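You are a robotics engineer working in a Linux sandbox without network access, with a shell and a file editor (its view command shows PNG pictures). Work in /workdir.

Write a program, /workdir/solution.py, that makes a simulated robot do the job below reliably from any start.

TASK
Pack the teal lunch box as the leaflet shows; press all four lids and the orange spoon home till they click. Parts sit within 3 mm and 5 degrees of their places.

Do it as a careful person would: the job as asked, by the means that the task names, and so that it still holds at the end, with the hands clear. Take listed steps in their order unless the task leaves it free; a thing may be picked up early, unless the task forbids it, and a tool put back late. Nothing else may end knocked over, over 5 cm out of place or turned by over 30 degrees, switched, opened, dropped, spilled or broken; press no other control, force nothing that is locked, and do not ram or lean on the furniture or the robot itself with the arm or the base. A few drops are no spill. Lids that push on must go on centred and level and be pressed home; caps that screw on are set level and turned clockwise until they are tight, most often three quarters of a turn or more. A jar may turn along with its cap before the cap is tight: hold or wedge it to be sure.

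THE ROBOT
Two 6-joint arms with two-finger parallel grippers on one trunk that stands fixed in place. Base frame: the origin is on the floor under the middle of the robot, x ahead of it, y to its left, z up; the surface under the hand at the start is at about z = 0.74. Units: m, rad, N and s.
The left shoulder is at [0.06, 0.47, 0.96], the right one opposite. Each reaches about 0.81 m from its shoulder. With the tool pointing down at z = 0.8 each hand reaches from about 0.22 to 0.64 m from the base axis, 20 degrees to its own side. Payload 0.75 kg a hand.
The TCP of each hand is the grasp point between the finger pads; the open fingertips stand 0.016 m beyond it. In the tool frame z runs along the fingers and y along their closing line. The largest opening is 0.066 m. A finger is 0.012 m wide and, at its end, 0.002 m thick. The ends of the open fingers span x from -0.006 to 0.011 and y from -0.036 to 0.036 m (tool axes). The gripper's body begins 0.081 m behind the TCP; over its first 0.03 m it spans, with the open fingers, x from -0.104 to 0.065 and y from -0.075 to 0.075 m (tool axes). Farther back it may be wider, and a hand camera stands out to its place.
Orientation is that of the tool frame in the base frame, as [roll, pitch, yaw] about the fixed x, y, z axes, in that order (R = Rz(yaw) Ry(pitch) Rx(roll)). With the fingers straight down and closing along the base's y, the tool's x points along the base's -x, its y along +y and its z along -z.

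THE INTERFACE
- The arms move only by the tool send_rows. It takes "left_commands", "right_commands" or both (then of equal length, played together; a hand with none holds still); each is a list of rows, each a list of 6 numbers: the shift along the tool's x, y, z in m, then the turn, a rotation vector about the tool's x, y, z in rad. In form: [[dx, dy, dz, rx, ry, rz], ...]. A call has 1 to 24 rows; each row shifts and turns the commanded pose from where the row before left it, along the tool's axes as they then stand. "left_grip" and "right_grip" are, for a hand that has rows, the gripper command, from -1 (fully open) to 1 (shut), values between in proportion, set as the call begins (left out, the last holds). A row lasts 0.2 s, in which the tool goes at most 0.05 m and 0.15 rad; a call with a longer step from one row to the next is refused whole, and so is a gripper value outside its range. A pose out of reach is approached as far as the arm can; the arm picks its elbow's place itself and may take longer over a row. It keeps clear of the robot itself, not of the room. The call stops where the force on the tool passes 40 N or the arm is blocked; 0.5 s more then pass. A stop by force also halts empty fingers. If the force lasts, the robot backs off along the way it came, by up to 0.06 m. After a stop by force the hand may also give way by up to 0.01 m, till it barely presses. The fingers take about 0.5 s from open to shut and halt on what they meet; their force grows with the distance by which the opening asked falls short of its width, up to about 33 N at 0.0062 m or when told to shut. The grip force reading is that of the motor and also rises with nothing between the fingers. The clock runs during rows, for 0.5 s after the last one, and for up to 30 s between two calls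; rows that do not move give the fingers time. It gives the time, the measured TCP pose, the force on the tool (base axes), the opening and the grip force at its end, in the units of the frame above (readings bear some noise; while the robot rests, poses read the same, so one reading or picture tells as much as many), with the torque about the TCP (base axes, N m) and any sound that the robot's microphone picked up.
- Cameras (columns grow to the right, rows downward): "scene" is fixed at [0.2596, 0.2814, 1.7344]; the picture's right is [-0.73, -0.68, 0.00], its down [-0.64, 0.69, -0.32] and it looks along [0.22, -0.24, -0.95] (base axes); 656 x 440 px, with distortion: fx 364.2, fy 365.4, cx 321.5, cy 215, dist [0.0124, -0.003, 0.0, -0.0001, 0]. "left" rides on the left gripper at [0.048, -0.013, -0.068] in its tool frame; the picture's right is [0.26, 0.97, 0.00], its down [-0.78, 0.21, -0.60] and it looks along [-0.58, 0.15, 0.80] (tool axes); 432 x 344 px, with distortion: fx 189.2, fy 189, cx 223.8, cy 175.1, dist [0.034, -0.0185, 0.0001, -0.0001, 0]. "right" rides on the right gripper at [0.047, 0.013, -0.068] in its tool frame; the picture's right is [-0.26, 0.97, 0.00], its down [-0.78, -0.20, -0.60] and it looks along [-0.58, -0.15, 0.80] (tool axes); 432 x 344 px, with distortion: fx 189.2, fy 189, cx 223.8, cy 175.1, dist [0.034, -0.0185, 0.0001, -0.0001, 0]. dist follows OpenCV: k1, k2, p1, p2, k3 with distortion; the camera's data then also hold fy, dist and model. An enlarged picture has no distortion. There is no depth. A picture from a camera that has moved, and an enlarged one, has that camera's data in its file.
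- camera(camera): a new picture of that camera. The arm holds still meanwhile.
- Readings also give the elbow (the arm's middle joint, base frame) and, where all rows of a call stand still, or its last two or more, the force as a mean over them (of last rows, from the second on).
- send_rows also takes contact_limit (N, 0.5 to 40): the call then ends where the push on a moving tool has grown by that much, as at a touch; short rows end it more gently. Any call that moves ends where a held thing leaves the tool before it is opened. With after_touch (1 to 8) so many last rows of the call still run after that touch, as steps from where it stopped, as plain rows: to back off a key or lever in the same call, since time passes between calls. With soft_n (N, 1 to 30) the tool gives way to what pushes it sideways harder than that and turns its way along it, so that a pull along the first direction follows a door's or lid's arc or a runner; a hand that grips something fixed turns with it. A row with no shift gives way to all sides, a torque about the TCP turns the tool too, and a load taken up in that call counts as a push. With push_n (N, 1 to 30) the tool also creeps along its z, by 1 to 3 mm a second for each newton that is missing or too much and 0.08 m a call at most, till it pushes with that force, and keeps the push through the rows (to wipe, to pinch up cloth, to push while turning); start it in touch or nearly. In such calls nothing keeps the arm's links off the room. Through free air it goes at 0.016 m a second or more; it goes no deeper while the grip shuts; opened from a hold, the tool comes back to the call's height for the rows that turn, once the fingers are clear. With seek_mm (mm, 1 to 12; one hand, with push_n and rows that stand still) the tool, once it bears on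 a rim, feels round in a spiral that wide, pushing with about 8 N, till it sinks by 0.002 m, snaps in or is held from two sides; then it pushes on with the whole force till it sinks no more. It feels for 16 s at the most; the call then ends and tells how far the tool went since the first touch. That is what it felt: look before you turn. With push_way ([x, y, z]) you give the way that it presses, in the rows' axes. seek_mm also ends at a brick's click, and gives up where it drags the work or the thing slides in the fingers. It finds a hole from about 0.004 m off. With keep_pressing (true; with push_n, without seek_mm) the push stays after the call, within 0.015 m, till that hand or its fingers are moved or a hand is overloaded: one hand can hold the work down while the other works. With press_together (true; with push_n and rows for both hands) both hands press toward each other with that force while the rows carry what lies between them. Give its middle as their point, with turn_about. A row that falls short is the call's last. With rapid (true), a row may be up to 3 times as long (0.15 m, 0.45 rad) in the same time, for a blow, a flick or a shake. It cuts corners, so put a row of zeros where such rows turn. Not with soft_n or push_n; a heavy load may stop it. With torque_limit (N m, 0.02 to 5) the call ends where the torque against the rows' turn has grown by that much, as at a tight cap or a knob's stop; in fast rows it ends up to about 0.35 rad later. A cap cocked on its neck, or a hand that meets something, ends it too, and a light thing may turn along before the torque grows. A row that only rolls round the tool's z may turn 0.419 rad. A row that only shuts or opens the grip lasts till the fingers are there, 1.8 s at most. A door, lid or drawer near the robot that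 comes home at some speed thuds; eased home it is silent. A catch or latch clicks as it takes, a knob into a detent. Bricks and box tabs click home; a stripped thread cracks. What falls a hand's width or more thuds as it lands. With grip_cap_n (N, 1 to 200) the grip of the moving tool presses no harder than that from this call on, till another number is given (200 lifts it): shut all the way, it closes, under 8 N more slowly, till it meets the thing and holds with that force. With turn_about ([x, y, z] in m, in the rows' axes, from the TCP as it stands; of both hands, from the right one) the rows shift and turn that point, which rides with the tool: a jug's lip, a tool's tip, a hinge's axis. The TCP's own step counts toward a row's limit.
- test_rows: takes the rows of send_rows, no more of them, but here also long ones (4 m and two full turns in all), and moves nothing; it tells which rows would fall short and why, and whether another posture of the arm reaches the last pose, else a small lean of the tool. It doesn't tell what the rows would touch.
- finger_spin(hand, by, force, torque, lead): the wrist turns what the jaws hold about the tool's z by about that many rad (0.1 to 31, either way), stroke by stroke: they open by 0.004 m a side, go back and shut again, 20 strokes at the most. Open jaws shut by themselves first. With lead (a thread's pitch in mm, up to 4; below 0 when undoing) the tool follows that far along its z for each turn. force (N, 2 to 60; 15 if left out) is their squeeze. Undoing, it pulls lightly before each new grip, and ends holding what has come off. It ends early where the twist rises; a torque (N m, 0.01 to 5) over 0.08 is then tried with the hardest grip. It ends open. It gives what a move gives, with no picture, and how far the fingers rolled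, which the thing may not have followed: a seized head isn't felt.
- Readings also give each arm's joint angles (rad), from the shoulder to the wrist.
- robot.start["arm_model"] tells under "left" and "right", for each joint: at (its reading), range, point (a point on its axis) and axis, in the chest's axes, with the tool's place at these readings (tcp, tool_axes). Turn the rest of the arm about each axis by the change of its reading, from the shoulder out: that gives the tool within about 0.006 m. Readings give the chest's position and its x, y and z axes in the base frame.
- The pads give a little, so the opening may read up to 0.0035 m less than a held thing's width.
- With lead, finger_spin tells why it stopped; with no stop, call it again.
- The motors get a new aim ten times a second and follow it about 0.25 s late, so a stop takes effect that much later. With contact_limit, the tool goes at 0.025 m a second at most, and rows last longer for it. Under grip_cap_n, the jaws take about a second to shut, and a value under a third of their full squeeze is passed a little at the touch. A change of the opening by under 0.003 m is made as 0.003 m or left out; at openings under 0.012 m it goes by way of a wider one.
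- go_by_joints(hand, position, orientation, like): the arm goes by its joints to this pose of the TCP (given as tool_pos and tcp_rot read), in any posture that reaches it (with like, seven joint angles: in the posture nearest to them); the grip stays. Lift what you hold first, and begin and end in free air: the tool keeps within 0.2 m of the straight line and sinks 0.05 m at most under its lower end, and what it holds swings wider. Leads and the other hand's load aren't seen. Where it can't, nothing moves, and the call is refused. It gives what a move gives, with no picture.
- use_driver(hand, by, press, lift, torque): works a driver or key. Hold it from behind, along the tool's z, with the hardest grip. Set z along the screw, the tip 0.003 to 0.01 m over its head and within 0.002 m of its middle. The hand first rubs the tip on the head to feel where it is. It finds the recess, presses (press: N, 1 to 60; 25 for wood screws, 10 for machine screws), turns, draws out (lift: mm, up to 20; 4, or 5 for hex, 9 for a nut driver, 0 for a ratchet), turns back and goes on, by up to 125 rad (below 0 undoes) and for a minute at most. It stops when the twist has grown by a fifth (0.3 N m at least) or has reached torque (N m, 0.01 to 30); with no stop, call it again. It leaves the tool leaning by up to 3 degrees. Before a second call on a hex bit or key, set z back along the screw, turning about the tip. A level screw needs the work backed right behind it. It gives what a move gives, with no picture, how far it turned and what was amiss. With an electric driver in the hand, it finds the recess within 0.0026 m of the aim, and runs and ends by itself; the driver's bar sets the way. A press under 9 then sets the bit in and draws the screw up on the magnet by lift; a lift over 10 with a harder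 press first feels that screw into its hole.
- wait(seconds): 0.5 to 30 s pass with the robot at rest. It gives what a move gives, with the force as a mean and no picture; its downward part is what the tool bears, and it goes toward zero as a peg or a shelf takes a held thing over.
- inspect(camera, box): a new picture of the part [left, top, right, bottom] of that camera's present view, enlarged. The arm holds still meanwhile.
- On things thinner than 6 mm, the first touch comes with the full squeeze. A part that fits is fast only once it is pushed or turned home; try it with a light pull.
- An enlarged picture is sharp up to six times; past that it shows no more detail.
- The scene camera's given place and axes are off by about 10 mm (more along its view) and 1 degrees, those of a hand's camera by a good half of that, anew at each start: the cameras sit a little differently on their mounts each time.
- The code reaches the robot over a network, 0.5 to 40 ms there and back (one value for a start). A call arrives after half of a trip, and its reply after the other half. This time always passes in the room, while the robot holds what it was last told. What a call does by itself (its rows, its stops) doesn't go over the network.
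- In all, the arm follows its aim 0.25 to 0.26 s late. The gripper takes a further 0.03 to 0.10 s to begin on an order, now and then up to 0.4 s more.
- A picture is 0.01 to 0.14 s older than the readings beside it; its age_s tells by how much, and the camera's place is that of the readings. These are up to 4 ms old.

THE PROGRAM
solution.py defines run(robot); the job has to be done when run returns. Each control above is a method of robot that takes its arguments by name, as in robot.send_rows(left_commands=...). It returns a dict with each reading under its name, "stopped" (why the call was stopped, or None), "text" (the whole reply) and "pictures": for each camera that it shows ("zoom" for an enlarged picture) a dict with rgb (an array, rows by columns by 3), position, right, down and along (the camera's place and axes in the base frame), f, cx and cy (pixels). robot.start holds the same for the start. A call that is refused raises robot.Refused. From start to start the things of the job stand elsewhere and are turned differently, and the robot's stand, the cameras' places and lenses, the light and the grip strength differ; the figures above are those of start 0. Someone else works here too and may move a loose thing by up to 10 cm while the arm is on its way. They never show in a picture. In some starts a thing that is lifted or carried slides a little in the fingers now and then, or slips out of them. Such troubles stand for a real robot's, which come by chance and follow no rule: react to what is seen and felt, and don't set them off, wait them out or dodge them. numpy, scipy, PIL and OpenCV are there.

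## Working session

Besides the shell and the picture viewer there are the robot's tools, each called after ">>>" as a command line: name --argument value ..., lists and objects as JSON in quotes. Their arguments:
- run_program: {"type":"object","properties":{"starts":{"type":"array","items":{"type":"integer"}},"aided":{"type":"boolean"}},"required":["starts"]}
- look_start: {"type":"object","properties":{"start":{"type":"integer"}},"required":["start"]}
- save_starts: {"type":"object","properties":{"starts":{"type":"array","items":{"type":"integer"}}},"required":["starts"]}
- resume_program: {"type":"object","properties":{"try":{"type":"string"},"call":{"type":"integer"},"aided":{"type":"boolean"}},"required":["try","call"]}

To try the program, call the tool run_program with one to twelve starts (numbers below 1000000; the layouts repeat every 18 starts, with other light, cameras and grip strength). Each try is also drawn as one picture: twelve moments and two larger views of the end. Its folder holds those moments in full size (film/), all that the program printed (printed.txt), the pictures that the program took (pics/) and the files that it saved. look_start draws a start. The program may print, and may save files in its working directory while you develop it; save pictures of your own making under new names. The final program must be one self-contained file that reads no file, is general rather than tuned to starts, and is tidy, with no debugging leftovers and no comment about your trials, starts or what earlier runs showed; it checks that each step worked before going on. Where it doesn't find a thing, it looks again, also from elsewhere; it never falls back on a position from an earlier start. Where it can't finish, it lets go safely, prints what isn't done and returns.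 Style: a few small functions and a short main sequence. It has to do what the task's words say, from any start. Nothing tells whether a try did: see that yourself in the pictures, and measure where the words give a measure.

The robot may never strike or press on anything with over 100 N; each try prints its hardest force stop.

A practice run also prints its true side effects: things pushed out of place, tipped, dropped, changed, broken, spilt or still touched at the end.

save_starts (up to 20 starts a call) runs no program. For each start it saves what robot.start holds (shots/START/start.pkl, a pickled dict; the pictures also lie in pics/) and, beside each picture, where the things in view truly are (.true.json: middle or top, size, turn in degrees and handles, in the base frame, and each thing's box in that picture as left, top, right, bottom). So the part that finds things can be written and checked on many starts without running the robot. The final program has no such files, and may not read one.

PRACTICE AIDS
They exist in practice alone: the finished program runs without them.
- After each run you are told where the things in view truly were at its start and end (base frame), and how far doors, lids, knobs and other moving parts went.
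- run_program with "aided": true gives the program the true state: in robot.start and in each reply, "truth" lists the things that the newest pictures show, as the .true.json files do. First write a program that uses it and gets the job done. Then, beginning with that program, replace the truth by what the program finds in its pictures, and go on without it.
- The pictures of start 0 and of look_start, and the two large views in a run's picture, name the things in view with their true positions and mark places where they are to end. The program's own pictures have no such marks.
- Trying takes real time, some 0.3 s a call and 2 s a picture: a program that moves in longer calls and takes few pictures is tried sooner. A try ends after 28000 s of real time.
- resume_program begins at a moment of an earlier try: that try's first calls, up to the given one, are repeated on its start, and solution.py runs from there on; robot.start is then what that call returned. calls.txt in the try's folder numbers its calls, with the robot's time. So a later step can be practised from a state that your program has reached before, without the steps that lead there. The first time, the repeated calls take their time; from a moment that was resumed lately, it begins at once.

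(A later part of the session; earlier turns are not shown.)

```bash
cd /workdir; cat src/30_vision.py src/40_arm.py
```

```text
# ---------------------------------------------------------------- fitting shapes to pictures

HUES = {  # each colour's range, as a stretch in the plane of warmth and greenness
    "green": (0.2 + 0.55j, 0.95 + 0.68j), "red": (0.85 - 0.28j, 2.1 - 0.4j), "yellow": (1.35 + 0.45j, 2.6 + 0.95j),
    "orange": (1.35 + 0.14j, 2.6 + 0.3j), "wood": (0.6 + 0.08j, 1.1 + 0.15j), "foil": (0.02j, 0.3 + 0.05j),
}
FOIL_GRAIN = 2 * MM  # how ragged the edge of crumpled foil looks
DETAILS = "any", "lit"  # the colours of faint edges, which are looked for only once the rest fits
CHANCE = np.random.default_rng(0)

Outline = namedtuple("Outline", "body piece points normals grain")


def likeness(rgb, colour):
    """A measure that is higher by one or more on a thing of this colour than beside it."""
    red, green, blue = np.moveaxis(np.log(rgb + 8), -1, 0)
    if colour in ("bright", "lit"):
        return 8 * green
    if colour == "dark":
        return -3 * np.maximum(red, np.maximum(green, blue))
    if colour == "teal":
        return 4.5 * np.minimum(green - red, 0.6)
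    if colour == "blue":
        return 5 * np.minimum(blue - green, 0.4)
    if colour == "cream":
        return 2.5 * red + 5 * np.minimum(red - blue, 0.45)
    start, end = HUES[colour]
    hue = red - blue + 1j * (green - (red + blue) / 2) - start
    return -2 * np.log(np.abs(hue - (hue / (end - start)).real.clip(0, 1) * (end - start)) + 0.15)


class Picture:
    """An undistorted picture and the frame of the camera that took it."""

    def __init__(self, data, camera):
        self.rgb = cv2.GaussianBlur(data["rgb"].astype(np.float32), (0, 0), 0.7)
        self.f, self.centre, self.camera = data["f"], np.array([data["cx"], data["cy"]]), camera
        self.size = np.array(self.rgb.shape[1::-1])
        self.maps = {}

    def project(self, points):
        local = apply(inv(self.camera.pose), points)
        depth = np.maximum(local[..., 2], 5 * MM)
        return local[..., :2] / depth[..., None] * self.f + self.centre, depth

    def contains(self, pixels):
        return ((pixels > 3) & (pixels < self.size - 4)).all(-1)

    def likeness(self, colour, x, y):
        if colour not in self.maps:
            self.maps[colour] = likeness(self.rgb, colour).astype(np.float32).ravel()
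        column, row = (np.clip(value + 0.5, 0, size - 1).astype(np.int32) for value, size in zip((x, y), self.size))
        return self.maps[colour].take(row * self.size[0] + column)


def outline(picture, body, piece, spacing):
    """Points along a piece's outline, in the body's frame, with their outward normals in the picture."""
    place = body.pose
    points = piece.cut(apply(inv(picture.camera.pose) @ place, piece.points)[:, 2] - 25 * MM)
    if len(points) < 3:
        return Outline(body, piece, points[:0], points[:0, :2], 1)
    pixels, depth = picture.project(apply(place, points))
    first = piece.corners(pixels)
    second = np.roll(first, -1)
    steps = pixels[second] - pixels[first]
    lengths = norm(steps, axis=1).clip(1e-9, 3000)
    lengths *= np.sqrt(50 / lengths).clip(0.5, 1)  # a long edge tells little more than a short one
    ends = np.cumsum(lengths)
    along = np.arange(spacing / 2, ends[-1], spacing)
    side = np.searchsorted(ends, along)
    a, b, share = first[side], second[side], 1 - (ends[side] - along) / lengths[side]
    share = (share * depth[a] / (share * depth[a] + (1 - share) * depth[b]))[:, None]
    normals = steps[side][:, ::-1] * (1, -1) / norm(steps[side], axis=1)[:, None]
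    grain = max(1, FOIL_GRAIN * picture.f / depth.mean()) if piece.colour == "foil" else 1
    samples = (1 - share) * points[a] + share * points[b]
    keep = samples[:, 2] > piece.floor
    if piece.colour in ("bright", "lit"):  # a top is brighter than its wall where that is in sight, and elsewhere may be lit
        rays, ways = samples - apply(inv(place), picture.camera.pose[:3, 3]), points[b] - points[a]
        keep = (np.cross(ways, rays)[:, 2] < -0.1 * norm(ways, axis=1) * norm(rays, axis=1)) == (piece.colour == "bright")
    return Outline(body, piece, samples[keep], normals[keep], grain)


def trace(picture, bodies, scene, fine=False, spacing=5, crop=True):
    """The outlines of bodies, as far as the scene leaves them in sight."""
    lines = [outline(picture, body, piece, spacing) for body in bodies for piece in body.pieces
             if piece.colour and (fine or piece.colour not in DETAILS)]
    world = np.vstack([np.zeros((0, 3))] + [apply(line.body.pose, line.points) for line in lines])
    seen = picture.contains(picture.project(world)[0]) | (not crop)
    owners = np.array([id(line.body) for line in lines for _ in line.points])
    for body in scene:
        back = inv(body.pose)
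        eye, local = apply(back, picture.camera.pose[:3, 3]), apply(back, world)
        for piece in body.pieces:
            if piece.planes is not None:
                seen[seen] = ~piece.hides(eye, local[seen], owners[seen] != id(body))
    keeps = np.split(seen, np.cumsum([len(line.points) for line in lines]))
    return [line._replace(points=line.points[keep], normals=line.normals[keep]) for line, keep in zip(lines, keeps) if keep.any()]


def contrast(picture, lines, shifts, margin, count):
    """For each shift of the lines, the share of about count of their points that lie within margin of a fitting edge."""
    back = inv(picture.camera.pose)
    every = max(1, sum(len(line.points) for line in lines) // count)
    total, used, first = np.zeros(len(shifts)), 0, 0
    for line in lines:
        points, normals = line.points[first::every], line.normals[first::every].astype(np.float32)
        first = (first - len(line.points)) % every
        local = apply(back @ line.body.pose, points).astype(np.float32)
        x, y, z = (a[:, None] + b for a, b in zip((shifts @ back[:3, :3].T).astype(np.float32).T, local.T))
        scale = np.float32(picture.f) / np.maximum(z, 0.02)
        x, y = x * scale + np.float32(picture.centre[0]), y * scale + np.float32(picture.centre[1])
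        dx, dy = normals.T * np.float32(margin * line.grain)
        inside, outside = (picture.likeness(line.piece.colour, x + k * dx, y + k * dy) for k in (-1, 1))
        total, used = total + np.clip(inside - outside, -0.3, 1).sum(1), used + len(points)
    return total / max(used, 1)


def best_shifts(sights, shifts, margin, usual=np.inf):
    """The shifts that lay lines best on pictures, with their scores, best first. A sight is a picture, lines and a sign."""
    def score(width, count):
        sizes = [np.sqrt(sum(len(line.points) for line in lines)) for _, lines, _ in sights]
        return sum(size * contrast(picture, lines, sign * shifts, width, count + 2 * len(lines))
                   for size, (picture, lines, sign) in zip(sizes, sights)) / max(sum(sizes), 1) - 0.03 * (norm(shifts, axis=1) / usual) ** 2
    shifts = shifts[np.argsort(-score(margin, 12))[:60 + len(shifts) // 30]]
    scores = (score(margin, 130) + 0.3 * score(margin / 2, 130)) / 1.3
    order = np.argsort(-scores)
    return shifts[order], scores[order]


def find_edges(picture, line, reach):
    """For each point of a line, how many pixels outside it the three likeliest edges lie, and how clear they are (0 to 1)."""
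    pixels, normals = picture.project(apply(line.body.pose, line.points))[0], line.normals * line.grain
    steps = np.arange(-reach - 3.5, reach + 3.6, 0.5)
    ray = pixels[:, None] + steps[:, None] * normals[:, None]
    profile = sum(cv2.remap(picture.rgb, (ray + aside * normals[:, None, ::-1] * (1, -1)).astype(np.float32), None,
                            cv2.INTER_LINEAR, borderMode=cv2.BORDER_REPLICATE) for aside in (-1.5, 0, 1.5)) / 3
    slope = norm(profile[:, 8:-4] - profile[:, 4:-8], axis=2) / (profile[:, 6:-6].max(2) + 40)
    fall = np.ones_like(slope)
    if line.piece.colour != "any":
        like = likeness(profile, line.piece.colour)
        fall = np.clip(like[:, 2:-10] - like[:, 10:-2], 0, 1)
        if line.piece.colour == "foil":
            slope = np.maximum(like[:, 4:-8] - like[:, 8:-4], 0) / 6
    low, top, high, fall = slope[:, :-2], slope[:, 1:-1], slope[:, 2:], fall[:, 1:-1]
    clarity = np.minimum(top / 0.1, 1) * np.clip(2 * fall - 0.3, 0, 1)
    clarity *= (top >= low) & (top > high) & (clarity > 0.3)
    shifts = steps[7:-7] + 0.25 * np.clip((high - low) / np.maximum(2 * top - low - high, 1e-6), -1, 1)
    best = np.argsort(-clarity * np.sqrt(top) * np.exp(-0.5 * (steps[7:-7] / reach) ** 2))[:, :3]
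    return np.take_along_axis(shifts, best, 1), np.take_along_axis(clarity, best, 1)


def sensitivity(picture, line):
    """By how many pixels a line's points move outward as they shift and turn about the origin."""
    world, normals = apply(line.body.pose, line.points), line.normals / line.grain
    pixels, depth = picture.project(world)
    slope = np.c_[normals * picture.f, -((pixels - picture.centre) * normals).sum(1)] / depth[:, None]
    slope = slope @ picture.camera.pose[:3, :3].T
    return np.c_[slope, np.cross(world, slope)]


def lever(frame):
    """The shift and turn about the origin that a small step of a frame amounts to."""
    axes = frame.parent.pose[:3, :3] if frame.parent else np.eye(3)
    return np.block([[axes, np.cross(frame.pose[:3, 3], axes, axis=0)], [np.zeros((3, 3)), axes]])


@dataclass
class Match:
    """How an outline agrees with pictures: the hits among the count of its main points, and the same with its details."""
    hits: int = 0
    count: int = 0
    all_hits: int = 0
    all_count: int = 0

    def __add__(self, other):
        return Match(*np.add(astuple(self), astuple(other)))

    @property
    def share(self):
        return max(self.hits / (self.count + 4), 0.9 * self.all_hits / (self.all_count + 4))

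    @property
    def merit(self):
        return 1.5 * self.all_hits - 0.5 * self.all_count


def total(matches, bodies):
    return sum((matches[body] for body in bodies if body in matches), Match())


class Guess:
    """Frames that may be moved, each with how far off its present pose may be. Steps count in these spreads."""

    def __init__(self, spreads):
        self.frames, self.spreads = list(spreads), np.array(list(spreads.values()))
        self.poses = self.present()

    def offsets(self):
        steps = [offset(first, frame.local) for first, frame in zip(self.poses, self.frames)]
        return (steps / np.maximum(self.spreads, 1e-9) * (self.spreads > 0)).ravel()

    def slopes(self, sights):
        """By how many pixels the points of lines in pictures move outward with each step."""
        levers = [lever(frame) * spreads for frame, spreads in zip(self.frames, self.spreads)]
        return np.vstack([sensitivity(picture, line) @ np.hstack([
            ((frame in line.body.chain()) - (frame in picture.camera.chain())) * matrix
            for frame, matrix in zip(self.frames, levers)]) for picture, line in sights])

    def move(self, steps):
        for frame, step in zip(self.frames, steps.reshape(-1, 6) * self.spreads):
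            frame.local = moved(frame.local, step)

    def present(self):
        return [frame.local for frame in self.frames]

    def restore(self, poses):
        for frame, local in zip(self.frames, poses):
            frame.local = local

    def undo(self):
        self.restore(self.poses)


def surprise(offsets):
    """How many points on edges it takes to make such offsets believable. Large ones do happen, as when a thing slips."""
    return 8 * np.log1p(offsets ** 2 / 4).sum(-1)


def settle(slopes, edges, clarity, offsets, trials, scales):
    """Draws each trial step toward the edges that are near it. Gives the best one, and its stiffness."""
    for scale in scales:
        misses = edges - (trials @ slopes.T)[..., None]
        weights = clarity / (1 + (misses / scale) ** 2) ** 2 / max(1, scale) ** 2
        weights *= weights == weights.max(-1, keepdims=True)
        springs = 1.5 / (1 + (offsets + trials) ** 2 / 4)
        stiffness = (slopes.T * weights.sum(-1)[:, None]) @ slopes + springs[:, None] * np.eye(len(offsets))
        pull = (weights * misses).sum(-1) @ slopes - springs * (offsets + trials)
        trials = trials + np.linalg.solve(stiffness, pull[..., None])[..., 0]
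    gains = (clarity / (1 + (edges - (trials @ slopes.T)[..., None]) ** 2)).max(-1).sum(-1)
    best = (gains - surprise(offsets + trials)).argmax()
    return trials[best], stiffness[best]


def search(slopes, edges, clarity, offsets, scales, leaps):
    """The step that lays most points on edges. In a leap, points that lie on none are tried on those around them."""
    step, stiffness = settle(slopes, edges, clarity, offsets, np.zeros((1, len(offsets))), scales)
    for _ in range(leaps):
        misses = edges - (slopes @ step)[:, None]
        ways = np.linalg.solve(stiffness, slopes.T).T
        play = (ways * slopes).sum(1, keepdims=True) + 0.001
        odds = np.cumsum(clarity * np.sqrt(play.clip(max=4)) * ((np.abs(misses) < 1.3) * clarity == 0).all(1, keepdims=True))
        rows, which = np.unravel_index(np.searchsorted(odds, odds[-1] * CHANCE.random(24)), edges.shape)
        ways = ways[rows] / play[rows] * misses[rows, which, None]
        step, stiffness = settle(slopes, edges, clarity, offsets, step + np.vstack([0 * step, ways]), (3, 2, 1.4, 1))
    return step


def fit(pictures, bodies, scene, guess, rounds=((6, 0), (4, 0), (2, 0), (2, 0))):
    """Moves the frames of a guess till the bodies fit the pictures, and tells how well each body then matches.

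    Each round has a reach in pixels and a number of leaps.
    """
    matches = {body: Match() for body in bodies}
    for reach, leaps in rounds:
        sights = [(picture, line) for picture in pictures for line in trace(picture, bodies, scene, fine=reach <= 10)]
        if not sights:
            return matches
        edges, clarity = map(np.vstack, zip(*(find_edges(*sight, reach) for sight in sights)))
        slopes, offsets = guess.slopes(sights), guess.offsets()
        step, used = -offsets, slopes.any(0)
        step[used] = search(slopes[:, used], edges, clarity, offsets[used], min(reach, 8) * np.array([0.6, 0.4, 0.3]), leaps)
        guess.move(step)
    hits = ((np.abs(edges - (slopes @ step)[:, None]) < 1.3) & (clarity > 0)).any(1)
    for (_, line), good in zip(sights, np.split(hits, np.cumsum([len(line.points) for _, line in sights]))):
        main = line.piece.colour not in DETAILS
        matches[line.body] += Match(main * good.sum(), main * len(good), good.sum(), len(good))
    return matches


# ---------------------------------------------------------------- arms and hands

FAST, GENTLE, SLOW = 0.2, 0.06, 0.025  # m/s
TIP = np.array([3.8, 0, 16]) * MM  # the point between the fingertips
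WIDE_OPEN = 65.9 * MM
ARM_JOINTS = np.array([1, 1, 1, 0, 0, 0])
WRIST_BAND = 0.009  # the wrist moves in jerks of about this size


class Arm:
    """Kinematics of one arm, and moves that allow for the sag and the friction of its joints. Poses are as read."""
< truncated lines 293-362 >
...t) @ start[:3, :3]))
                         for s in np.cumsum(steps) / count])
        return min(ways, key=lambda way: np.abs(np.diff([self.solve(start)] + way, axis=0)).sum())

    def send(self, aims, **options):
        """Commands these joint angles, row by row."""
        rows = []
        for aim in aims:
            step = offset(self.command, self.forward(np.clip(aim, self.limits[0] + 0.004, self.limits[1] - 0.004)))
            parts = int(max(norm(step[:3]) / 0.049, norm(step[3:]) / 0.148)) + 1
            for _ in range(parts):
                rows.append((step.reshape(2, 3) @ self.command[:3, :3] / parts).ravel().tolist())
                self.command = moved(self.command, step / parts)
        for first in range(0, len(rows), 24):
            reply = self.robot.send_rows(**{self.side + "_commands": rows[first:first + 24]}, **options)
            self.note(reply)
            self.clicks += any(sound in str(reply.get("heard")) for sound in ("snap", "click"))
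            if reply["stopped"]:
                self.command = self.read
                raise Trouble(f"the {self.side} arm was stopped: {reply['stopped']}")

    def aims(self, way):
        """For each step of a way, aims that lead the joints by what they need to turn in that sense; and the last senses.

        Where the shoulder or the elbow turns back in a slow move, its friction is first taken up gently.
        """
        steps, aim, last, sense = [], self.solve(self.command), self.q, np.zeros(6)
        for q in way:
            step = (q - last) * (np.abs(q - last) > 0.001)
            sense = np.where(step != 0, np.sign(step), sense)
            lead = np.where(sense > 0, self.lead[1], self.lead[0])
            slack = np.where(sense != 0, last + lead - aim, 0)
            gently = np.abs(slack[1:3]).max() > 0.014 and np.abs(step[:3]).max() < 0.025
            steps.append([aim + share * slack for share in (0.4, 0.75, 1) if gently] + [np.where(sense != 0, q + lead, aim)])
            aim, last = steps[-1][-1], last + step
        return steps, sense

    def steady(self, way, spot, wrist, band):
        """The way of a spot on the tool, with a wrist that keeps its angles while they are within band of the right ones."""
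        slopes, steadied = self.jacobian(way[-1], spot)[:3, :3], []
        for q in way:
            wrist = np.clip(wrist, q[3:] - band, q[3:] + band)
            arm, place = q[:3], apply(self.forward(q), spot)
            for _ in range(3):
                arm = arm + np.linalg.solve(slopes, place - apply(self.forward(np.r_[arm, wrist]), spot))
                arm[2] = max(arm[2], self.bend + 0.1)
            steadied.append(np.r_[arm, wrist])
        return np.array(steadied)

    def swoop(self, top, goal, spot, wrist):
        """Comes down from top to goal with the wrist at these angles, and learns the other joints' leads from how it ends."""
        descent = [self.nearest(top)] + self.way(top, goal, SLOW)
        for _ in range(3):
            wrong = np.abs(wrist - self.q[3:]) > WRIST_BAND
            if wrong.any() or norm((apply(self.read, spot) - apply(top, spot))[:2]) > 4 * MM:
                way = self.way(self.read, top, GENTLE)
                way.append(self.steady(descent[:1], spot, np.where(wrong, wrist, self.q[3:]), np.inf)[0])
                self.follow(np.vstack([self.steady(way[:-1], spot, self.q[3:], 0.06), way[-1]]), learn=np.r_[0, 0, 0, wrong])
        ascent, descent = (self.steady(way, spot, self.q[3:], np.inf) for way in (self.way(self.read, top, GENTLE), descent))
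        way = np.vstack([ascent, descent[[0, 0, 0]], descent])
        if abs(descent[-1, 0] - self.q[0]) < 0.0006:
            way[:, 0] = self.q[0]
        else:
            way[len(ascent):, 0] = descent[-1, 0]
            way[len(ascent):len(ascent) + 3, 0] -= (0.014, 0.014, 0.007)
        self.follow(way, learn=ARM_JOINTS)

    def follow(self, way, learn=0):
        """Goes along a way. The joints to learn adapt their leads to how they end."""
        steps, sense = self.aims(way)
        self.send(sum(steps, []) + steps[-1][-1:])
        change = 0.7 * learn * np.clip(way[-1] - self.q, -0.012, 0.012) * np.array([sense < 0, sense > 0])
        self.lead = np.clip(self.lead + change, self.LEAD - 0.018, self.LEAD + 0.018)

    def relax(self):
        """Takes all strain off the tool where it stands."""
        self.send(np.linspace(self.solve(self.command), self.q + self.LEAD.mean(0), 4)[1:])

    def press(self, force, spot):
        """Presses down with a spot on the tool, harder and harder, till something clicks or gives way."""
        lag = -self.jacobian(self.q, spot)[2] / self.STIFFNESS
        start, clicks, height = self.q + self.LEAD.mean(0), self.clicks, apply(self.read, spot)[2]
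        try:
            for newtons in np.arange(4, force + 1, 4):
                self.send([start + (newtons - 2) * lag, start + newtons * lag])
                if self.clicks > clicks or apply(self.read, spot)[2] < height - 18 * MM:
                    break
        except Trouble:
            pass  # the robot's own limit on force has ended the push
        self.relax()


class Eye:
    """A camera on a tool, whose pose in the map is in some doubt, from 0 to 1."""

    def mount(self, robot, side, tool):
        self.robot, self.side, self.lens, self.load = robot, side, robot.start["pictures"][side], None
        axes = Rotation.from_matrix(np.transpose([self.lens[key] for key in ("right", "down", "along")])).as_matrix()
        place = pose(self.lens["position"], axes)
        self.tool = tool or Frame(place)
        self.camera = Frame(inv(self.tool.pose) @ place, self.tool)

    def picture(self, points=None):
        """A picture of the whole view, or of the part of it that shows these points."""
        whole = Picture(self.lens, self.camera)
        size, middle = whole.size, whole.size / 2
        if points is not None:
            pixels = np.clip(whole.project(points)[0], 0, size)
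            size = size * np.clip(((np.ptp(pixels, axis=0) + 10 + 24 * self.doubt) / size).max(), 0.25, 1)
            middle = np.clip((pixels.min(0) + pixels.max(0)) / 2, size / 2, whole.size - size / 2)
        box = np.round(np.r_[middle - size / 2, middle + size / 2]).astype(int).tolist()
        return Picture(self.robot.inspect(camera=self.side, box=box)["pictures"]["zoom"], self.camera)


class Overhead(Eye):
    """The fixed camera above the table."""

    def __init__(self, robot):
        self.mount(robot, "scene", None)
        self.doubt, self.fingers = 1, []

    def spread(self):
        return spread(4, 4, 12, 0.25, 0.25, 0.8) * (0.2 + self.doubt)

    def trust(self, doubt):
        self.doubt = doubt


class Hand(Arm, Eye):
    """An arm with its gripper and camera. Poses are those of the map: the bias is what the readings lack."""

    OPENINGS = (0, 4, 15.8, 33.1, 50, 65.9), (1, 0.9, 0.5, 0, -0.5, -1)

    def __init__(self, robot, side):
        self.memories, self.tool = [(np.eye(4), np.zeros(6), 1.0)], Frame(np.eye(4))  # readings with their bias and its doubt
        self.fingers, self.palm = [Body("finger", finger_shape(way)) for way in (1, -1)], Body("palm", palm_shape())
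        self.parts = self.fingers + [self.palm]
        self.edges = [np.vstack([piece.edges(spacing) for piece in part.pieces])
                      for part, spacing in zip(self.parts, (4 * MM, 4 * MM, 12 * MM))]
        for part in self.parts:
            part.parent = self.tool
        self.forearm, self.mount_known = Body("forearm", forearm_shape()), False
        super().__init__(robot, side)
        self.mount(robot, side, self.tool)

    def note(self, reply):
        super().note(reply)
        self.bias, self.doubt = self.recall(self.read)
        self.tool.local = moved(self.read, self.bias)
        for finger, way in zip(self.fingers, (1, -1)):
            finger.local = pose((0, way * self.width / 2, 0))
        axes = about_z(self.sign * self.q[0]) @ about_y(self.q[1] + self.q[2] + np.pi)
        self.forearm.local = pose(apply(self.tool.pose, (0, 0, -self.length)), axes)

    def recall(self, tool):
        """The bias that was seen nearest to a tool pose, and the doubt in it."""
        readings, biases, doubts = map(np.array, zip(*self.memories))
        doubts += 4 * norm((readings - tool)[:, :3, 3], axis=1) + 0.5 * norm((readings - tool)[:, :3, :3], axis=(1, 2))
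        return biases[doubts.argmin()], min(doubts.min(), 1)

    def spread(self):
        """How far off the tool's pose may be."""
        return spread(8, 8, 8, 1.8, 1.8, 1.8) * (0.12 + self.doubt)

    def trust(self, doubt):
        """Takes the tool's fitted pose as true, with some doubt left. What was seen before counts for less."""
        self.bias, self.doubt = offset(self.read, self.tool.local), doubt
        self.memories = [(read, bias, max(old, 0.4, doubt) + 0.002) for read, bias, old in self.memories] + [(self.read, self.bias, doubt)]

    def reading(self, tool):
        return moved(tool, -self.recall(moved(tool, -self.bias))[0])

    def hull(self, width=None):
        """Points all over the gripper and its load, in the tool's axes."""
        half = (0, (self.width if width is None else width) / 2, 0)
        parts = [self.edges[0] + half, self.edges[1] - half, self.edges[2]]
        if self.load and width is None:
            parts += [apply(self.load.local, piece.edges(4 * MM)) for piece in self.load.pieces if piece.planes is not None]
        return np.vstack(parts)

    def strain(self, tools):
        """What it costs to take each of these tool poses: little, unless the arm is stretched or the wrist straight or wound up."""
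        to_wrist = tools[..., :3, 3] - self.length * tools[..., :3, 2] - self.bias[:3] - self.shoulder
        distance, span = norm(to_wrist[..., :2], axis=-1), norm(to_wrist, axis=-1)
        roll, lean = ((to_wrist[..., :2] * tools[..., :2, axis]).sum(-1) / distance for axis in (0, 2))
        roll /= norm(tools[..., :2, 0], axis=-1)
        fore = np.arccos(np.minimum((self.fore ** 2 + span ** 2 - self.upper ** 2) / (2 * self.fore * span), 1))
        bend = np.arctan2(-lean, -tools[..., 2, 2]) + np.pi - np.arctan2(distance, to_wrist[..., 2]) - fore
        return ((np.maximum(distance - 0.535, 0) / 0.025) ** 2 + (np.maximum(0.5 - bend, 0) / 0.1) ** 2 + 0.3 * (1 + roll)
                + 40 * ((distance > 0.59) | (roll > 0.85) | (bend < 0.2)))

    def route(self, goals, speed):
        stops = [self.read] + [self.reading(goal) for goal in goals]
        return [self.way(start, goal, speed) for start, goal in zip(stops, stops[1:])]

    def go(self, *goals, speed=GENTLE):
        self.follow(sum(self.route(goals, speed), []))

    def approach(self, top, goal, onward, spot, play):
        """Comes down on goal the same slow way again and again, till a spot on the tool ends within play of its place.

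        The wrist is already set for the onward pose, so that it need not move on the way there.
        """
        for _ in range(4):
            self.swoop(self.reading(top), self.reading(goal), spot, self.nearest(self.reading(onward))[3:])
            if self.miss(goal, spot) < play:
                break
        if self.miss(goal, spot) > 7 * MM:
            raise BadHold(f"the {self.side} hand does not get to where it should")

    def miss(self, goal, spot):
        """How far a spot on the tool lies from where it would with the tool at goal. Height counts for less."""
        return norm((apply(self.tool.pose, spot) - apply(goal, spot)) * (1, 1, 0.3))

    def lower(self, spot, *goals):
        """Brings a spot on the tool down through the goals in short stages. Tells whether nothing held it up."""
        stages = [stage for way in self.route(goals, SLOW) for stage in np.array_split(way, (len(way) + 1) // 2)]
        still = np.abs(stages[-1][-1] - self.q)[3:].max() < 3.5 * WRIST_BAND
        way = self.steady(np.vstack(stages), spot, self.q[3:], np.inf if still else 1.5 * WRIST_BAND)
        way[:, 0] = np.where(np.maximum.accumulate(np.abs(way[:, 0] - self.q[0])) < 0.002, self.q[0], way[:, 0])
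        steps, slopes, trim = self.aims(way)[0], self.jacobian(way[-1], spot)[:3, :3], np.zeros(3)
        for stage in stages:
            self.send([aim + np.r_[np.linalg.solve(slopes, trim), 0, 0, 0] for _ in stage for aim in steps.pop(0)])
            miss = apply(self.forward(stage[-1]), spot) - apply(self.read, spot)
            if miss[2] < -5 * MM:
                return False
            trim = np.clip(trim + 0.6 * miss, -3 * MM, 3 * MM)
        return True

    def wriggle(self, spot, goal, sway):
        """Takes a spot on the tool a short way down, while the arm's turn and the wrist's bend sway it to and fro."""
        way = self.steady(np.linspace(self.q, self.nearest(self.reading(goal)), 21)[1:], spot, self.q[3:], np.inf)
        swing = np.linalg.solve(self.jacobian(self.q, spot)[:2, [0, 4]], sway[:2])
        way[:, [0, 4]] += np.outer(np.sin(np.arange(1, 21) * np.pi / 4), swing)
        self.follow(way)

    def shift(self, goal, spot):
        """Takes a spot on the tool a short way, with a still wrist."""
        self.follow(self.steady(self.route([goal], SLOW)[0], spot, self.q[3:], np.inf))

    def holds(self, width):
        return max(width - 5 * MM, 0.9 * MM) < self.width < width + 4 * MM

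    def grip(self, width, squeeze=200):
        order = float(np.interp(width / MM, *self.OPENINGS))
        self.send([self.solve(self.command)] * (3 if squeeze > 8 else 9), grip_cap_n=squeeze, **{self.side + "_grip": order})

    def view(self, spot, distance, elevation, aside=0):
        """The tool pose from which the camera sees spot clear of the fingers, drawn toward the shoulder if need be."""
        x, y, _ = spot - self.shoulder
        eye = spot - distance * about_z(np.arctan2(y, x) + aside * DEG) @ about_y(elevation * DEG)[:, 0]
        for _ in range(30):
            x, y, z = spot - eye
            rotation = about_z(np.arctan2(y, x)) @ about_y(np.pi / 2 + np.arctan2(-z, np.hypot(x, y)) + 17 * DEG)
            tool = pose(eye - rotation @ self.camera.local[:3, 3], rotation)
            if self.slack(self.solve(self.reading(tool))) > 0.15:
                break
            eye = eye + 0.04 * (self.shoulder + (0.2, 0, 0.15) - eye)
        return tool

    def find_mount(self):
        """Finds from the empty fingers how the camera sits on the gripper."""
        picture = self.picture()
        guess, lines = Guess({self.camera: spread(5, 5, 5, 0.4, 0.4, 0.4)}), trace(picture, self.fingers, self.parts, spacing=2)
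        shifts, _ = best_shifts([(picture, lines, 1)], grid([15 * MM] * 3, 1.2 * MM), 3)
        self.camera.local = pose(-shifts[0] @ self.tool.pose[:3, :3]) @ self.camera.local
        self.mount_known = min(match.share for match in fit([picture], self.fingers, self.parts, guess).values()) > 0.55
        if not self.mount_known:
            guess.undo()
```

```bash
cd /workdir; cat src/50_bench.py src/60_plan.py
```

```text
# ---------------------------------------------------------------- the map

PACKED, STANDING = spread(1, 1, 0, 0, 0, 0.5), spread(2.5, 2.5, 0, 0, 0, 1)
ASTRAY, ROUGH = spread(4, 4, 0, 0, 0, 3), spread(8, 8, 0, 0, 0, 5)
FIXED = np.zeros(6)
HELD, RELEASED = spread(1.5, 0.7, 1.5, 1, 2, 1), spread(2, 2, 2, 2, 2, 3)


class Relief:
    """How high the bodies, each widened by margin, stand around a spot."""

    CELL, SIZE = 0.5 * MM, 1500

    def __init__(self, bodies, middle, margin):
        self.corner, self.heights = middle[:2] - self.CELL * self.SIZE / 2, np.full((self.SIZE, self.SIZE), TABLE, np.float32)
        slices = []
        for points in (apply(body.pose, piece.points) for body in bodies for piece in body.pieces if piece.planes is not None):
            slices += [points[points[:, 2] > level - 0.6 * MM] for level in np.unique(points[:, 2].round(3))]
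        for points in sorted(slices, key=lambda points: points[:, 2].min()):
            hull = cv2.convexHull(self.cells(points))
            cv2.fillConvexPoly(self.heights, hull, float(points[:, 2].min()))
            cv2.polylines(self.heights, [hull], True, float(points[:, 2].min()), max(1, round(2 * margin / self.CELL)))

    def cells(self, points):
        return np.round((points[..., :2] - self.corner) / self.CELL).astype(np.int32)

    def at(self, points):
        cells = self.cells(points).clip(0, self.SIZE - 1)
        return self.heights[cells[..., 1], cells[..., 0]]

    def depth(self, poses, points):
        """For each pose, how far it would have to rise for all its points to be free."""
        world = apply_each(poses, points)
        return (self.at(world) - world[..., 2]).max(-1)


class Bench:
    """The two hands, and the map of the things that they have found."""

    def __init__(self, robot):
        self.hands = self.left, self.right = Hand(robot, "left"), Hand(robot, "right")
        self.overhead = Overhead(robot)
        self.kit, self.trays = [], []
        self.box, self.lid = self.add("teal lunch box", box_shape(), ends=2), self.add("lunch box lid", box_lid_shape(), ends=2)
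        self.box.local = flat(0.45, 0.03, TABLE)  # where the search for it begins

    def add(self, *details, **more):
        self.kit.append(Body(*details, **more))
        return self.kit[-1]

    def other(self, hand):
        return self.left if hand is self.right else self.right

    def things(self):
        return [thing for thing in self.kit if all(frame.found for frame in thing.chain())]

    def family(self, thing):
        """A thing and all that it carries."""
        return [other for other in self.kit if thing in other.chain()]

    def standing(self, but=None):
        """The things that no hand holds, without one of them and what it carries."""
        return [thing for thing in self.things() if not {but, self.left.tool, self.right.tool} & set(thing.chain())]

    def scene(self):
        return self.things() + [part for hand in self.hands for part in hand.parts + [hand.forearm]]

    def align(self, eye, pictures, marks):
        """Shifts a tool's pose to where its picture of the marks, and the others' pictures of its load, roughly fit."""
        own = pictures[eye]
        sights = [(own, trace(own, marks, self.scene()), -1)]
        sights += [(other, trace(other, [eye.load], self.scene()), 1) for other in pictures.values() if eye.load and other is not own]
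        depths = [own.project(apply(line.body.pose, line.points))[1] for _, lines, _ in sights for line in lines]
        if depths:
            depth, (shift, tilt) = np.median(np.concatenate(depths)), 2.4 * eye.spread()[[0, 3]]
            across, step = np.hypot(shift, tilt * depth), 3 * depth / own.f
            shifts = grid((across, across, shift), (step, step, 0.02 * depth)) @ eye.camera.pose[:3, :3].T
            eye.tool.local = pose(best_shifts(sights, shifts, 3, across / 2.4)[0][0]) @ eye.tool.local

    def nudged(self, thing, picture, place):
        """A place for a standing thing, shifted by up to a finger's width to where the thing roughly fits a picture."""
        before, thing.local = thing.local, place
        lines = trace(picture, self.family(thing), self.scene())
        if lines:
            step = max(1.5 * picture.project(thing.pose[:3, 3])[1] / picture.f, 0.8 * MM)
            shift = best_shifts([(picture, lines, 1)], grid((12 * MM, 12 * MM, 0), step), 2.5, 7 * MM)[0][0]
            place = place @ inv(thing.pose) @ pose(shift) @ thing.pose
        thing.local = before
        return place

    def adjust(self, pictures, focus=None, loose=(), fixed=()):
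        """Fits the map and the cameras to pictures, given by eye. The loose things come with the doubt in their poses."""
        things, eyes = self.things(), sorted((eye for eye in pictures if eye not in fixed), key=lambda eye: eye.load is not None)
        marks = [thing for thing in self.standing() if not focus or focus.chain()[-1] in thing.chain()]
        loose = {**{eye.load: HELD for eye in eyes if eye.load}, **({focus: ASTRAY} if focus else {}), **dict(loose)}
        guess = Guess({**{thing: PACKED if thing.parent else STANDING for thing in things}, **loose,
                       **{thing: FIXED for thing in things if thing in fixed}, **{eye.tool: eye.spread() for eye in eyes}})
        bodies, results = things + [finger for eye in eyes if eye.load for finger in eye.fingers], []
        for twist in (0, 1.3, -1.3):
            guess.undo()
            for eye in eyes:
                eye.tool.local = moved(eye.tool.local, twist * eye.spread() * np.r_[0, 0, 0, eye.tool.pose[:3, 2]])
                self.align(eye, pictures, marks)
                if focus and focus not in fixed and eye is eyes[0] and twist >= 0:
                    focus.local = self.nudged(focus, pictures[eye], focus.local)
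            matches = fit(pictures.values(), bodies, self.scene(), guess, ((24, 3), (10, 2), (5, 1), (2, 0)))
            whole = total(matches, {*marks, *loose})
            results.append((total(matches, things).merit - 1.5 * surprise(guess.offsets()), whole, matches, guess.present()))
            if whole.share > 0.8:
                break
        _, whole, matches, poses = max(results, key=lambda result: result[0])
        if whole.all_hits < 12 or whole.share < 0.38:
            guess.undo()
            return {thing: Match() for thing in things}
        guess.restore(poses)
        for thing, before in zip(things, guess.poses):
            match = total(matches, self.family(thing))
            if match.share < (0.25 if thing in loose else 0.6 + 3 / (match.count + 1)):
                thing.local = before
        for eye in eyes:
            eye.trust(np.clip(2.4 - 3.3 * whole.share, 0, 0.6))
        return matches

    def vacant(self, thing, spots):
        """Those of the spots where nothing else stands, nor a twin close by, at the height of what is there."""
        others = self.standing(but=thing)
        spots = np.c_[spots[:, :2], Relief(others, spots.mean(0), 5 * MM).at(spots)]
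        for twin in [other for other in others if other.name == thing.name]:
            spots = spots[norm(spots - twin.pose[:3, 3], axis=1) > 25 * MM]
        return spots[spots[:, 2] < TABLE + 6 * MM]

    def candidates(self, thing, picture, middle, reach):
        """The few poses, upright and within reach of middle, in which a thing's outline lies best on a picture."""
        step = max(2.5 * MM, 2.2 * picture.project(middle)[1] / picture.f)
        spots = self.vacant(thing, middle[:2] + grid((reach, reach), step))
        spots, family = spots[picture.contains(picture.project(spots)[0])], self.family(thing)
        trials, chosen, before = [], [], thing.local
        for yaw in np.arange(0, thing.period / thing.ends, 1.5 * step / thing.radius) if len(spots) else ():
            thing.local = flat(*middle, yaw)
            lines = trace(picture, [body for body in family if body is thing or body.radius > 0.1], family, spacing=3, crop=False)
            shifts, scores = best_shifts([(picture, lines, 1)], spots - middle, 2.5)
            trials += [(score, flat(*(middle + shift), yaw)) for shift, score in zip(shifts[:60], scores)]
        thing.local = before
        for score, place in sorted(trials, key=lambda trial: -trial[0])[:400]:
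            if score > 0.2 and len(chosen) < 4 and all(norm((place - other)[:3, 3]) > 12 * MM for other in chosen):
                chosen.append(place)
        return [place @ at(yaw=180 * end) for place in chosen for end in range(thing.ends)]

    def choose(self, thing, pictures, places, doubt=ROUGH, least=0.55, lead=0):
        """Puts a thing into the map at that one of the places where it fits pictures best; the first has a lead.

        Gives the number of that place, from 1, or 0 if the thing has less than the least share of hits there.
        """
        results, family, before = [], self.family(thing), (thing.local, thing.found)
        thing.found = True
        for number, thing.local in enumerate(places, 1):
            guess = Guess({thing: doubt, **{eye.tool: eye.spread() for eye in pictures}})
            match = total(fit(pictures.values(), family, self.scene(), guess), family)
            results.append((match.merit + lead * (number == 1), match.share, number, guess.present()))
            guess.undo()
        _, share, number, poses = max(results, key=lambda result: result[0], default=(0, 0, 0, ()))
        if share < least:
            thing.local, thing.found = before
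            return 0
        guess.restore(poses)
        return number

    def has_slid(self, hand, pictures):
        """Tells whether a load has slid or swung between the fingers, and if so follows it in the map."""
        thing, before, axes, trials = hand.load, hand.load.local, hand.tool.pose[:3, :3], []
        shifts = grid((21 * MM, 0, 21 * MM), 1.5 * MM) @ axes.T
        for swing in range(-24, 25, 6):
            thing.local = about(TIP, about_y(swing * DEG)) @ before
            sights = [(picture, trace(picture, [thing], self.scene()), 1) for picture in pictures.values()]
            best, scores = best_shifts(sights, shifts, 2.5, 20 * MM)
            trials.append((scores[0] - abs(swing) / 400, pose(best[0] @ axes) @ thing.local))
        thing.local, trials = before, sorted(trials, key=lambda trial: -trial[0])
        return self.choose(thing, pictures, [before] + [place for _, place in trials[:3]], HELD, 0.4, lead=22) > 1


# ---------------------------------------------------------------- choosing grips, and a stand for the box

UNFIT = 40  # a plan that costs this much can't be carried out


class Grips:
    """Ways to hold a thing: tool poses in its frame, by spot and lean and then by roll. Each spot is x, y, z, yaw and a cost.

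    A thing ends square to the pads, whatever the roll with which it was taken.
    """

    def __init__(self, width, spots, leans=(0, -10, 12, 24, 35), rolls=((0, 0),)):
        tools, costs = [], []
        for (x, y, z, yaw, cost), lean, (roll, extra) in product(spots, leans, rolls):
            rotation = about_z(yaw * DEG) @ about_x(roll * DEG) @ about_y(np.pi - lean * DEG)
            tools.append(pose(np.array([x, y, z + 4.8 * np.sin(abs(lean) * DEG)]) * MM - rotation @ TIP, rotation))
            costs.append(cost + extra + (lean / 28) ** 2 + 0.5 * (lean < 0))
        self.tools, self.costs = np.reshape(tools, (-1, len(rolls), 4, 4)), np.reshape(costs, (-1, len(rolls)))
        self.held = self.tools[:, :1]
        self.width, self.wide, self.loose = width * MM, min(max(width + 11, 20) * MM, WIDE_OPEN), max(width + 3, 13) * MM


def around(tools, thing, place):
    """Those tool poses on a thing at this place, for each of its symmetries."""
    return place @ thing.symmetries @ tools[..., None, :, :]


@dataclass(eq=False)
class Job:
    """One part to pack. Its seat is a pose on its host; the gates are poses on the way in, from the seat."""
    thing: Body
    hand: Hand
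    host: Body
    seat: np.ndarray
    grips: Grips
    gates: tuple
    play: float = 1.2 * MM  # how closely the first gate has to be met
    slack: float = 4.5 * MM  # how far beside its seat it may seem to be
    drop: float = 1 * MM  # from how high above its seat it may be let go
    cant: float = 0  # how far it is rolled when it is let go, so that the fingers clear a wall; it then rights itself
    sway: float = 0  # how far it is swayed on its way to the last gate but one, to find its slots
    squeeze: float = 200
    stroke: float = 0  # how far it has to be pressed till it clicks
    push: float = 0  # how hard it is pressed while it is still held
    soft: bool = False  # whether nothing guides it to its seat
    covers: bool = False  # whether it hides its seat from the cameras
    origin: tuple = None  # what it was taken from, and its pose on that
    done: bool = False

    @property
    def place(self):
        """Where the thing is to be let go or, once it has been, to lie."""
        roll = self.cant * (self.thing.parent is not self.host)
        return self.host.pose @ self.seat @ pose((0, -roll * self.thing.middle[2], 0)) @ about(self.thing.middle, about_x(roll))

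    def misfit(self):
        """How far the thing is from its place: sideways, upward and in its tilt."""
        thing, relative = self.thing, inv(self.place) @ self.thing.pose
        x, y, z = (self.host.pose[:3, :3].T @ self.place[:3, :3]) @ (apply(relative, thing.middle) - thing.middle)
        twist = abs(wrap(yaw_of(relative), thing.period)) * thing.radius * (thing.period > np.pi / 2)
        return np.hypot(np.hypot(x, y), 0.5 * twist), z, np.arccos(min(relative[2, 2], 1))

    def seated(self):
        aside, height, tilt = self.misfit()
        return aside < self.slack and height < self.stroke + 3.5 * MM and tilt < 6 * DEG


def crowding(bodies, tools, hull, drop):
    """What it costs that the gripper comes close to bodies, and how far above these tool poses it has to stay."""
    middle = tools[..., :3, 3].reshape(-1, 3).mean(0)
    rise, near = (Relief(bodies, middle, margin).depth(tools, hull).clip(0) for margin in (0.7 * MM, 3.5 * MM))
    return 2 * (rise / drop) ** 2 + UNFIT * (rise > drop) + np.minimum((near - rise) / (8 * MM), 2), rise


def pick_costs(bench, job):
    tools, packed = around(job.grips.tools, job.thing, job.thing.pose), bench.box in job.thing.chain()
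    hull = job.hand.hull(job.grips.loose if packed else job.grips.wide)
    cost, rise = crowding(bench.standing(but=job.thing), tools, hull, job.drop if packed and not job.soft else 1.5 * MM)
    return cost + job.hand.strain(tools) + job.grips.costs[..., None], rise


def place_costs(bench, job, tools, leeway=0):
    return crowding(bench.standing(but=job.thing), tools, job.hand.hull(job.grips.loose - leeway), job.drop + leeway)


def choose_grip(bench, job):
    """The grip that serves best both to take a thing and to put it in, and how it then holds the thing."""
    grips, (taking, rises) = job.grips, pick_costs(bench, job)
    tools = around(grips.held, job.thing, job.place)
    totals = taking + (place_costs(bench, job, tools)[0] + job.hand.strain(tools)).min(2, keepdims=True)
    best = grip, roll, symmetry = np.unravel_index(totals.argmin(), totals.shape)
    if totals[best] >= UNFIT:
        raise Trouble("no grip reaches both the thing and its place")
    job.thing.local = job.thing.local @ job.thing.symmetries[symmetry]
    return raised(grips.tools[grip, roll], rises[best]), raised(grips.held[grip, 0], rises[best])


def choose_seat(bench, job):
    """Which way round a held thing goes in best, and how far above its seat the fingers have to let go."""
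    tools = around(inv(job.thing.local), job.thing, job.place)
    cost, rise = place_costs(bench, job, tools, (1 if job.soft else 3) * MM)
    cost = cost + np.minimum(job.hand.strain(tools), 3 * job.hand.strain(pose((-8 * MM, 0, 0)) @ tools))
    best = (cost - 0.3 * tools[:, :3, 0] @ job.hand.tool.pose[:3, 0]).argmin()
    if cost[best] >= UNFIT:
        raise BadHold("its place can't be reached as it is held")
    return job.thing.symmetries[best], rise[best]


def rehearse(bench, jobs):
    """Packs the box in thought. Gives for each job its tool poses in the box's frame, and their costs apart from the reach."""
    before, options = [(job.thing.local, job.thing.parent) for job in jobs], []
    for job in jobs:
        tools = around(job.grips.held, job.thing, job.place)
        costs = pick_costs(bench, job)[0].min((1, 2), keepdims=True) + place_costs(bench, job, tools)[0]
        options.append((inv(bench.box.pose) @ tools[costs < UNFIT], costs[costs < UNFIT]))
        job.thing.local, job.thing.parent = job.seat, job.host
    for job, (local, parent) in zip(jobs, before):
        job.thing.local, job.thing.parent = local, parent
    return options


def free_stands(bench):
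    """The poses to which the box can be slid in a straight way, its present one first."""
    box, relief = bench.box, Relief(bench.standing(but=bench.box), bench.box.pose[:3, 3], 7 * MM)
    steps = grid((0.22, 0.09, 90 * DEG), (0.012, 0.008, 6 * DEG))
    steps, rim = steps[steps[:, 0] < 0.03], Piece(block((-113, 113), (-78, 78), (2, 3))).edges(20 * MM)
    for share in (1, 0.8, 0.6, 0.4, 0.2):
        stands = np.tile(box.pose, (len(steps), 1, 1))
        stands[:, :2, 3] += share * steps[:, :2]
        stands[:, :3, :3] = Rotation.from_euler("z", share * steps[:, 2:]).as_matrix() @ box.pose[:3, :3]
        steps = steps[relief.depth(stands, rim * (0.93 + 0.07 * share, 0.93 + 0.07 * share, 1)) < 0]
    return np.array([moved(box.pose, np.array([x, y, 0, 0, 0, yaw])) for x, y, yaw in [(0, 0, 0), *steps]])


def choose_stand(bench, jobs):
    """A better stand for the box, with the hand and the grip to slide it there; None if it stands well enough."""
    box, stands = bench.box, free_stands(bench)
    totals, urgent = np.zeros(len(stands)), list(takewhile(lambda job: job.hand is jobs[0].hand, jobs))
    for job, (tools, costs) in zip(jobs, rehearse(bench, jobs)):
        best = np.min([np.full(len(stands), UNFIT)] + [cost + job.hand.strain(stands @ tool) for tool, cost in zip(tools, costs)], 0)
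        totals += best + 2 * UNFIT * (best == UNFIT) if job is jobs[0] else np.minimum(best, 20) * (1 if job in urgent else 0.35)
    grips, slides = HANDLE_GRIPS if bench.lid.parent is box else WALL_GRIPS, []
    tools, others = grips.tools[:, 0], [thing for thing in bench.standing() if thing is not box]
    costs = grips.costs[:, 0] + crowding(others, box.pose @ tools, bench.left.hull(grips.wide), 2 * MM)[0]
    for hand in bench.hands:
        ways = costs + hand.strain(box.pose @ tools) + hand.strain(stands[:, None] @ tools)
        effort = 2.5 + 0.5 * len(bench.family(box)) + ways.min(1) + np.abs([yaw_of(stand @ inv(box.pose)) for stand in stands])
        best = (totals + effort + 9 * UNFIT * (effort >= UNFIT)).argmin()
        if effort[best] < UNFIT:
            slides.append((totals[best] + effort[best], (hand, tools[ways[best].argmin()], grips, stands[best])))
    return min([(totals[0], None)] + slides, key=lambda entry: entry[0])[1]


WALL_GRIPS = Grips(3, [(x, y, 48, yaw, 0) for x in (-75, -35, 35, 75) for y in (-77.5, 77.5) for yaw in (0, 180)]
                   + [(x, y, 48, yaw, 0) for x in (-112.5, 112.5) for y in (-40, 48) for yaw in (90, 270)])
HANDLE_GRIPS = Grips(16, [(0, 0, 64, yaw, 0) for yaw in (0, 180)])
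```

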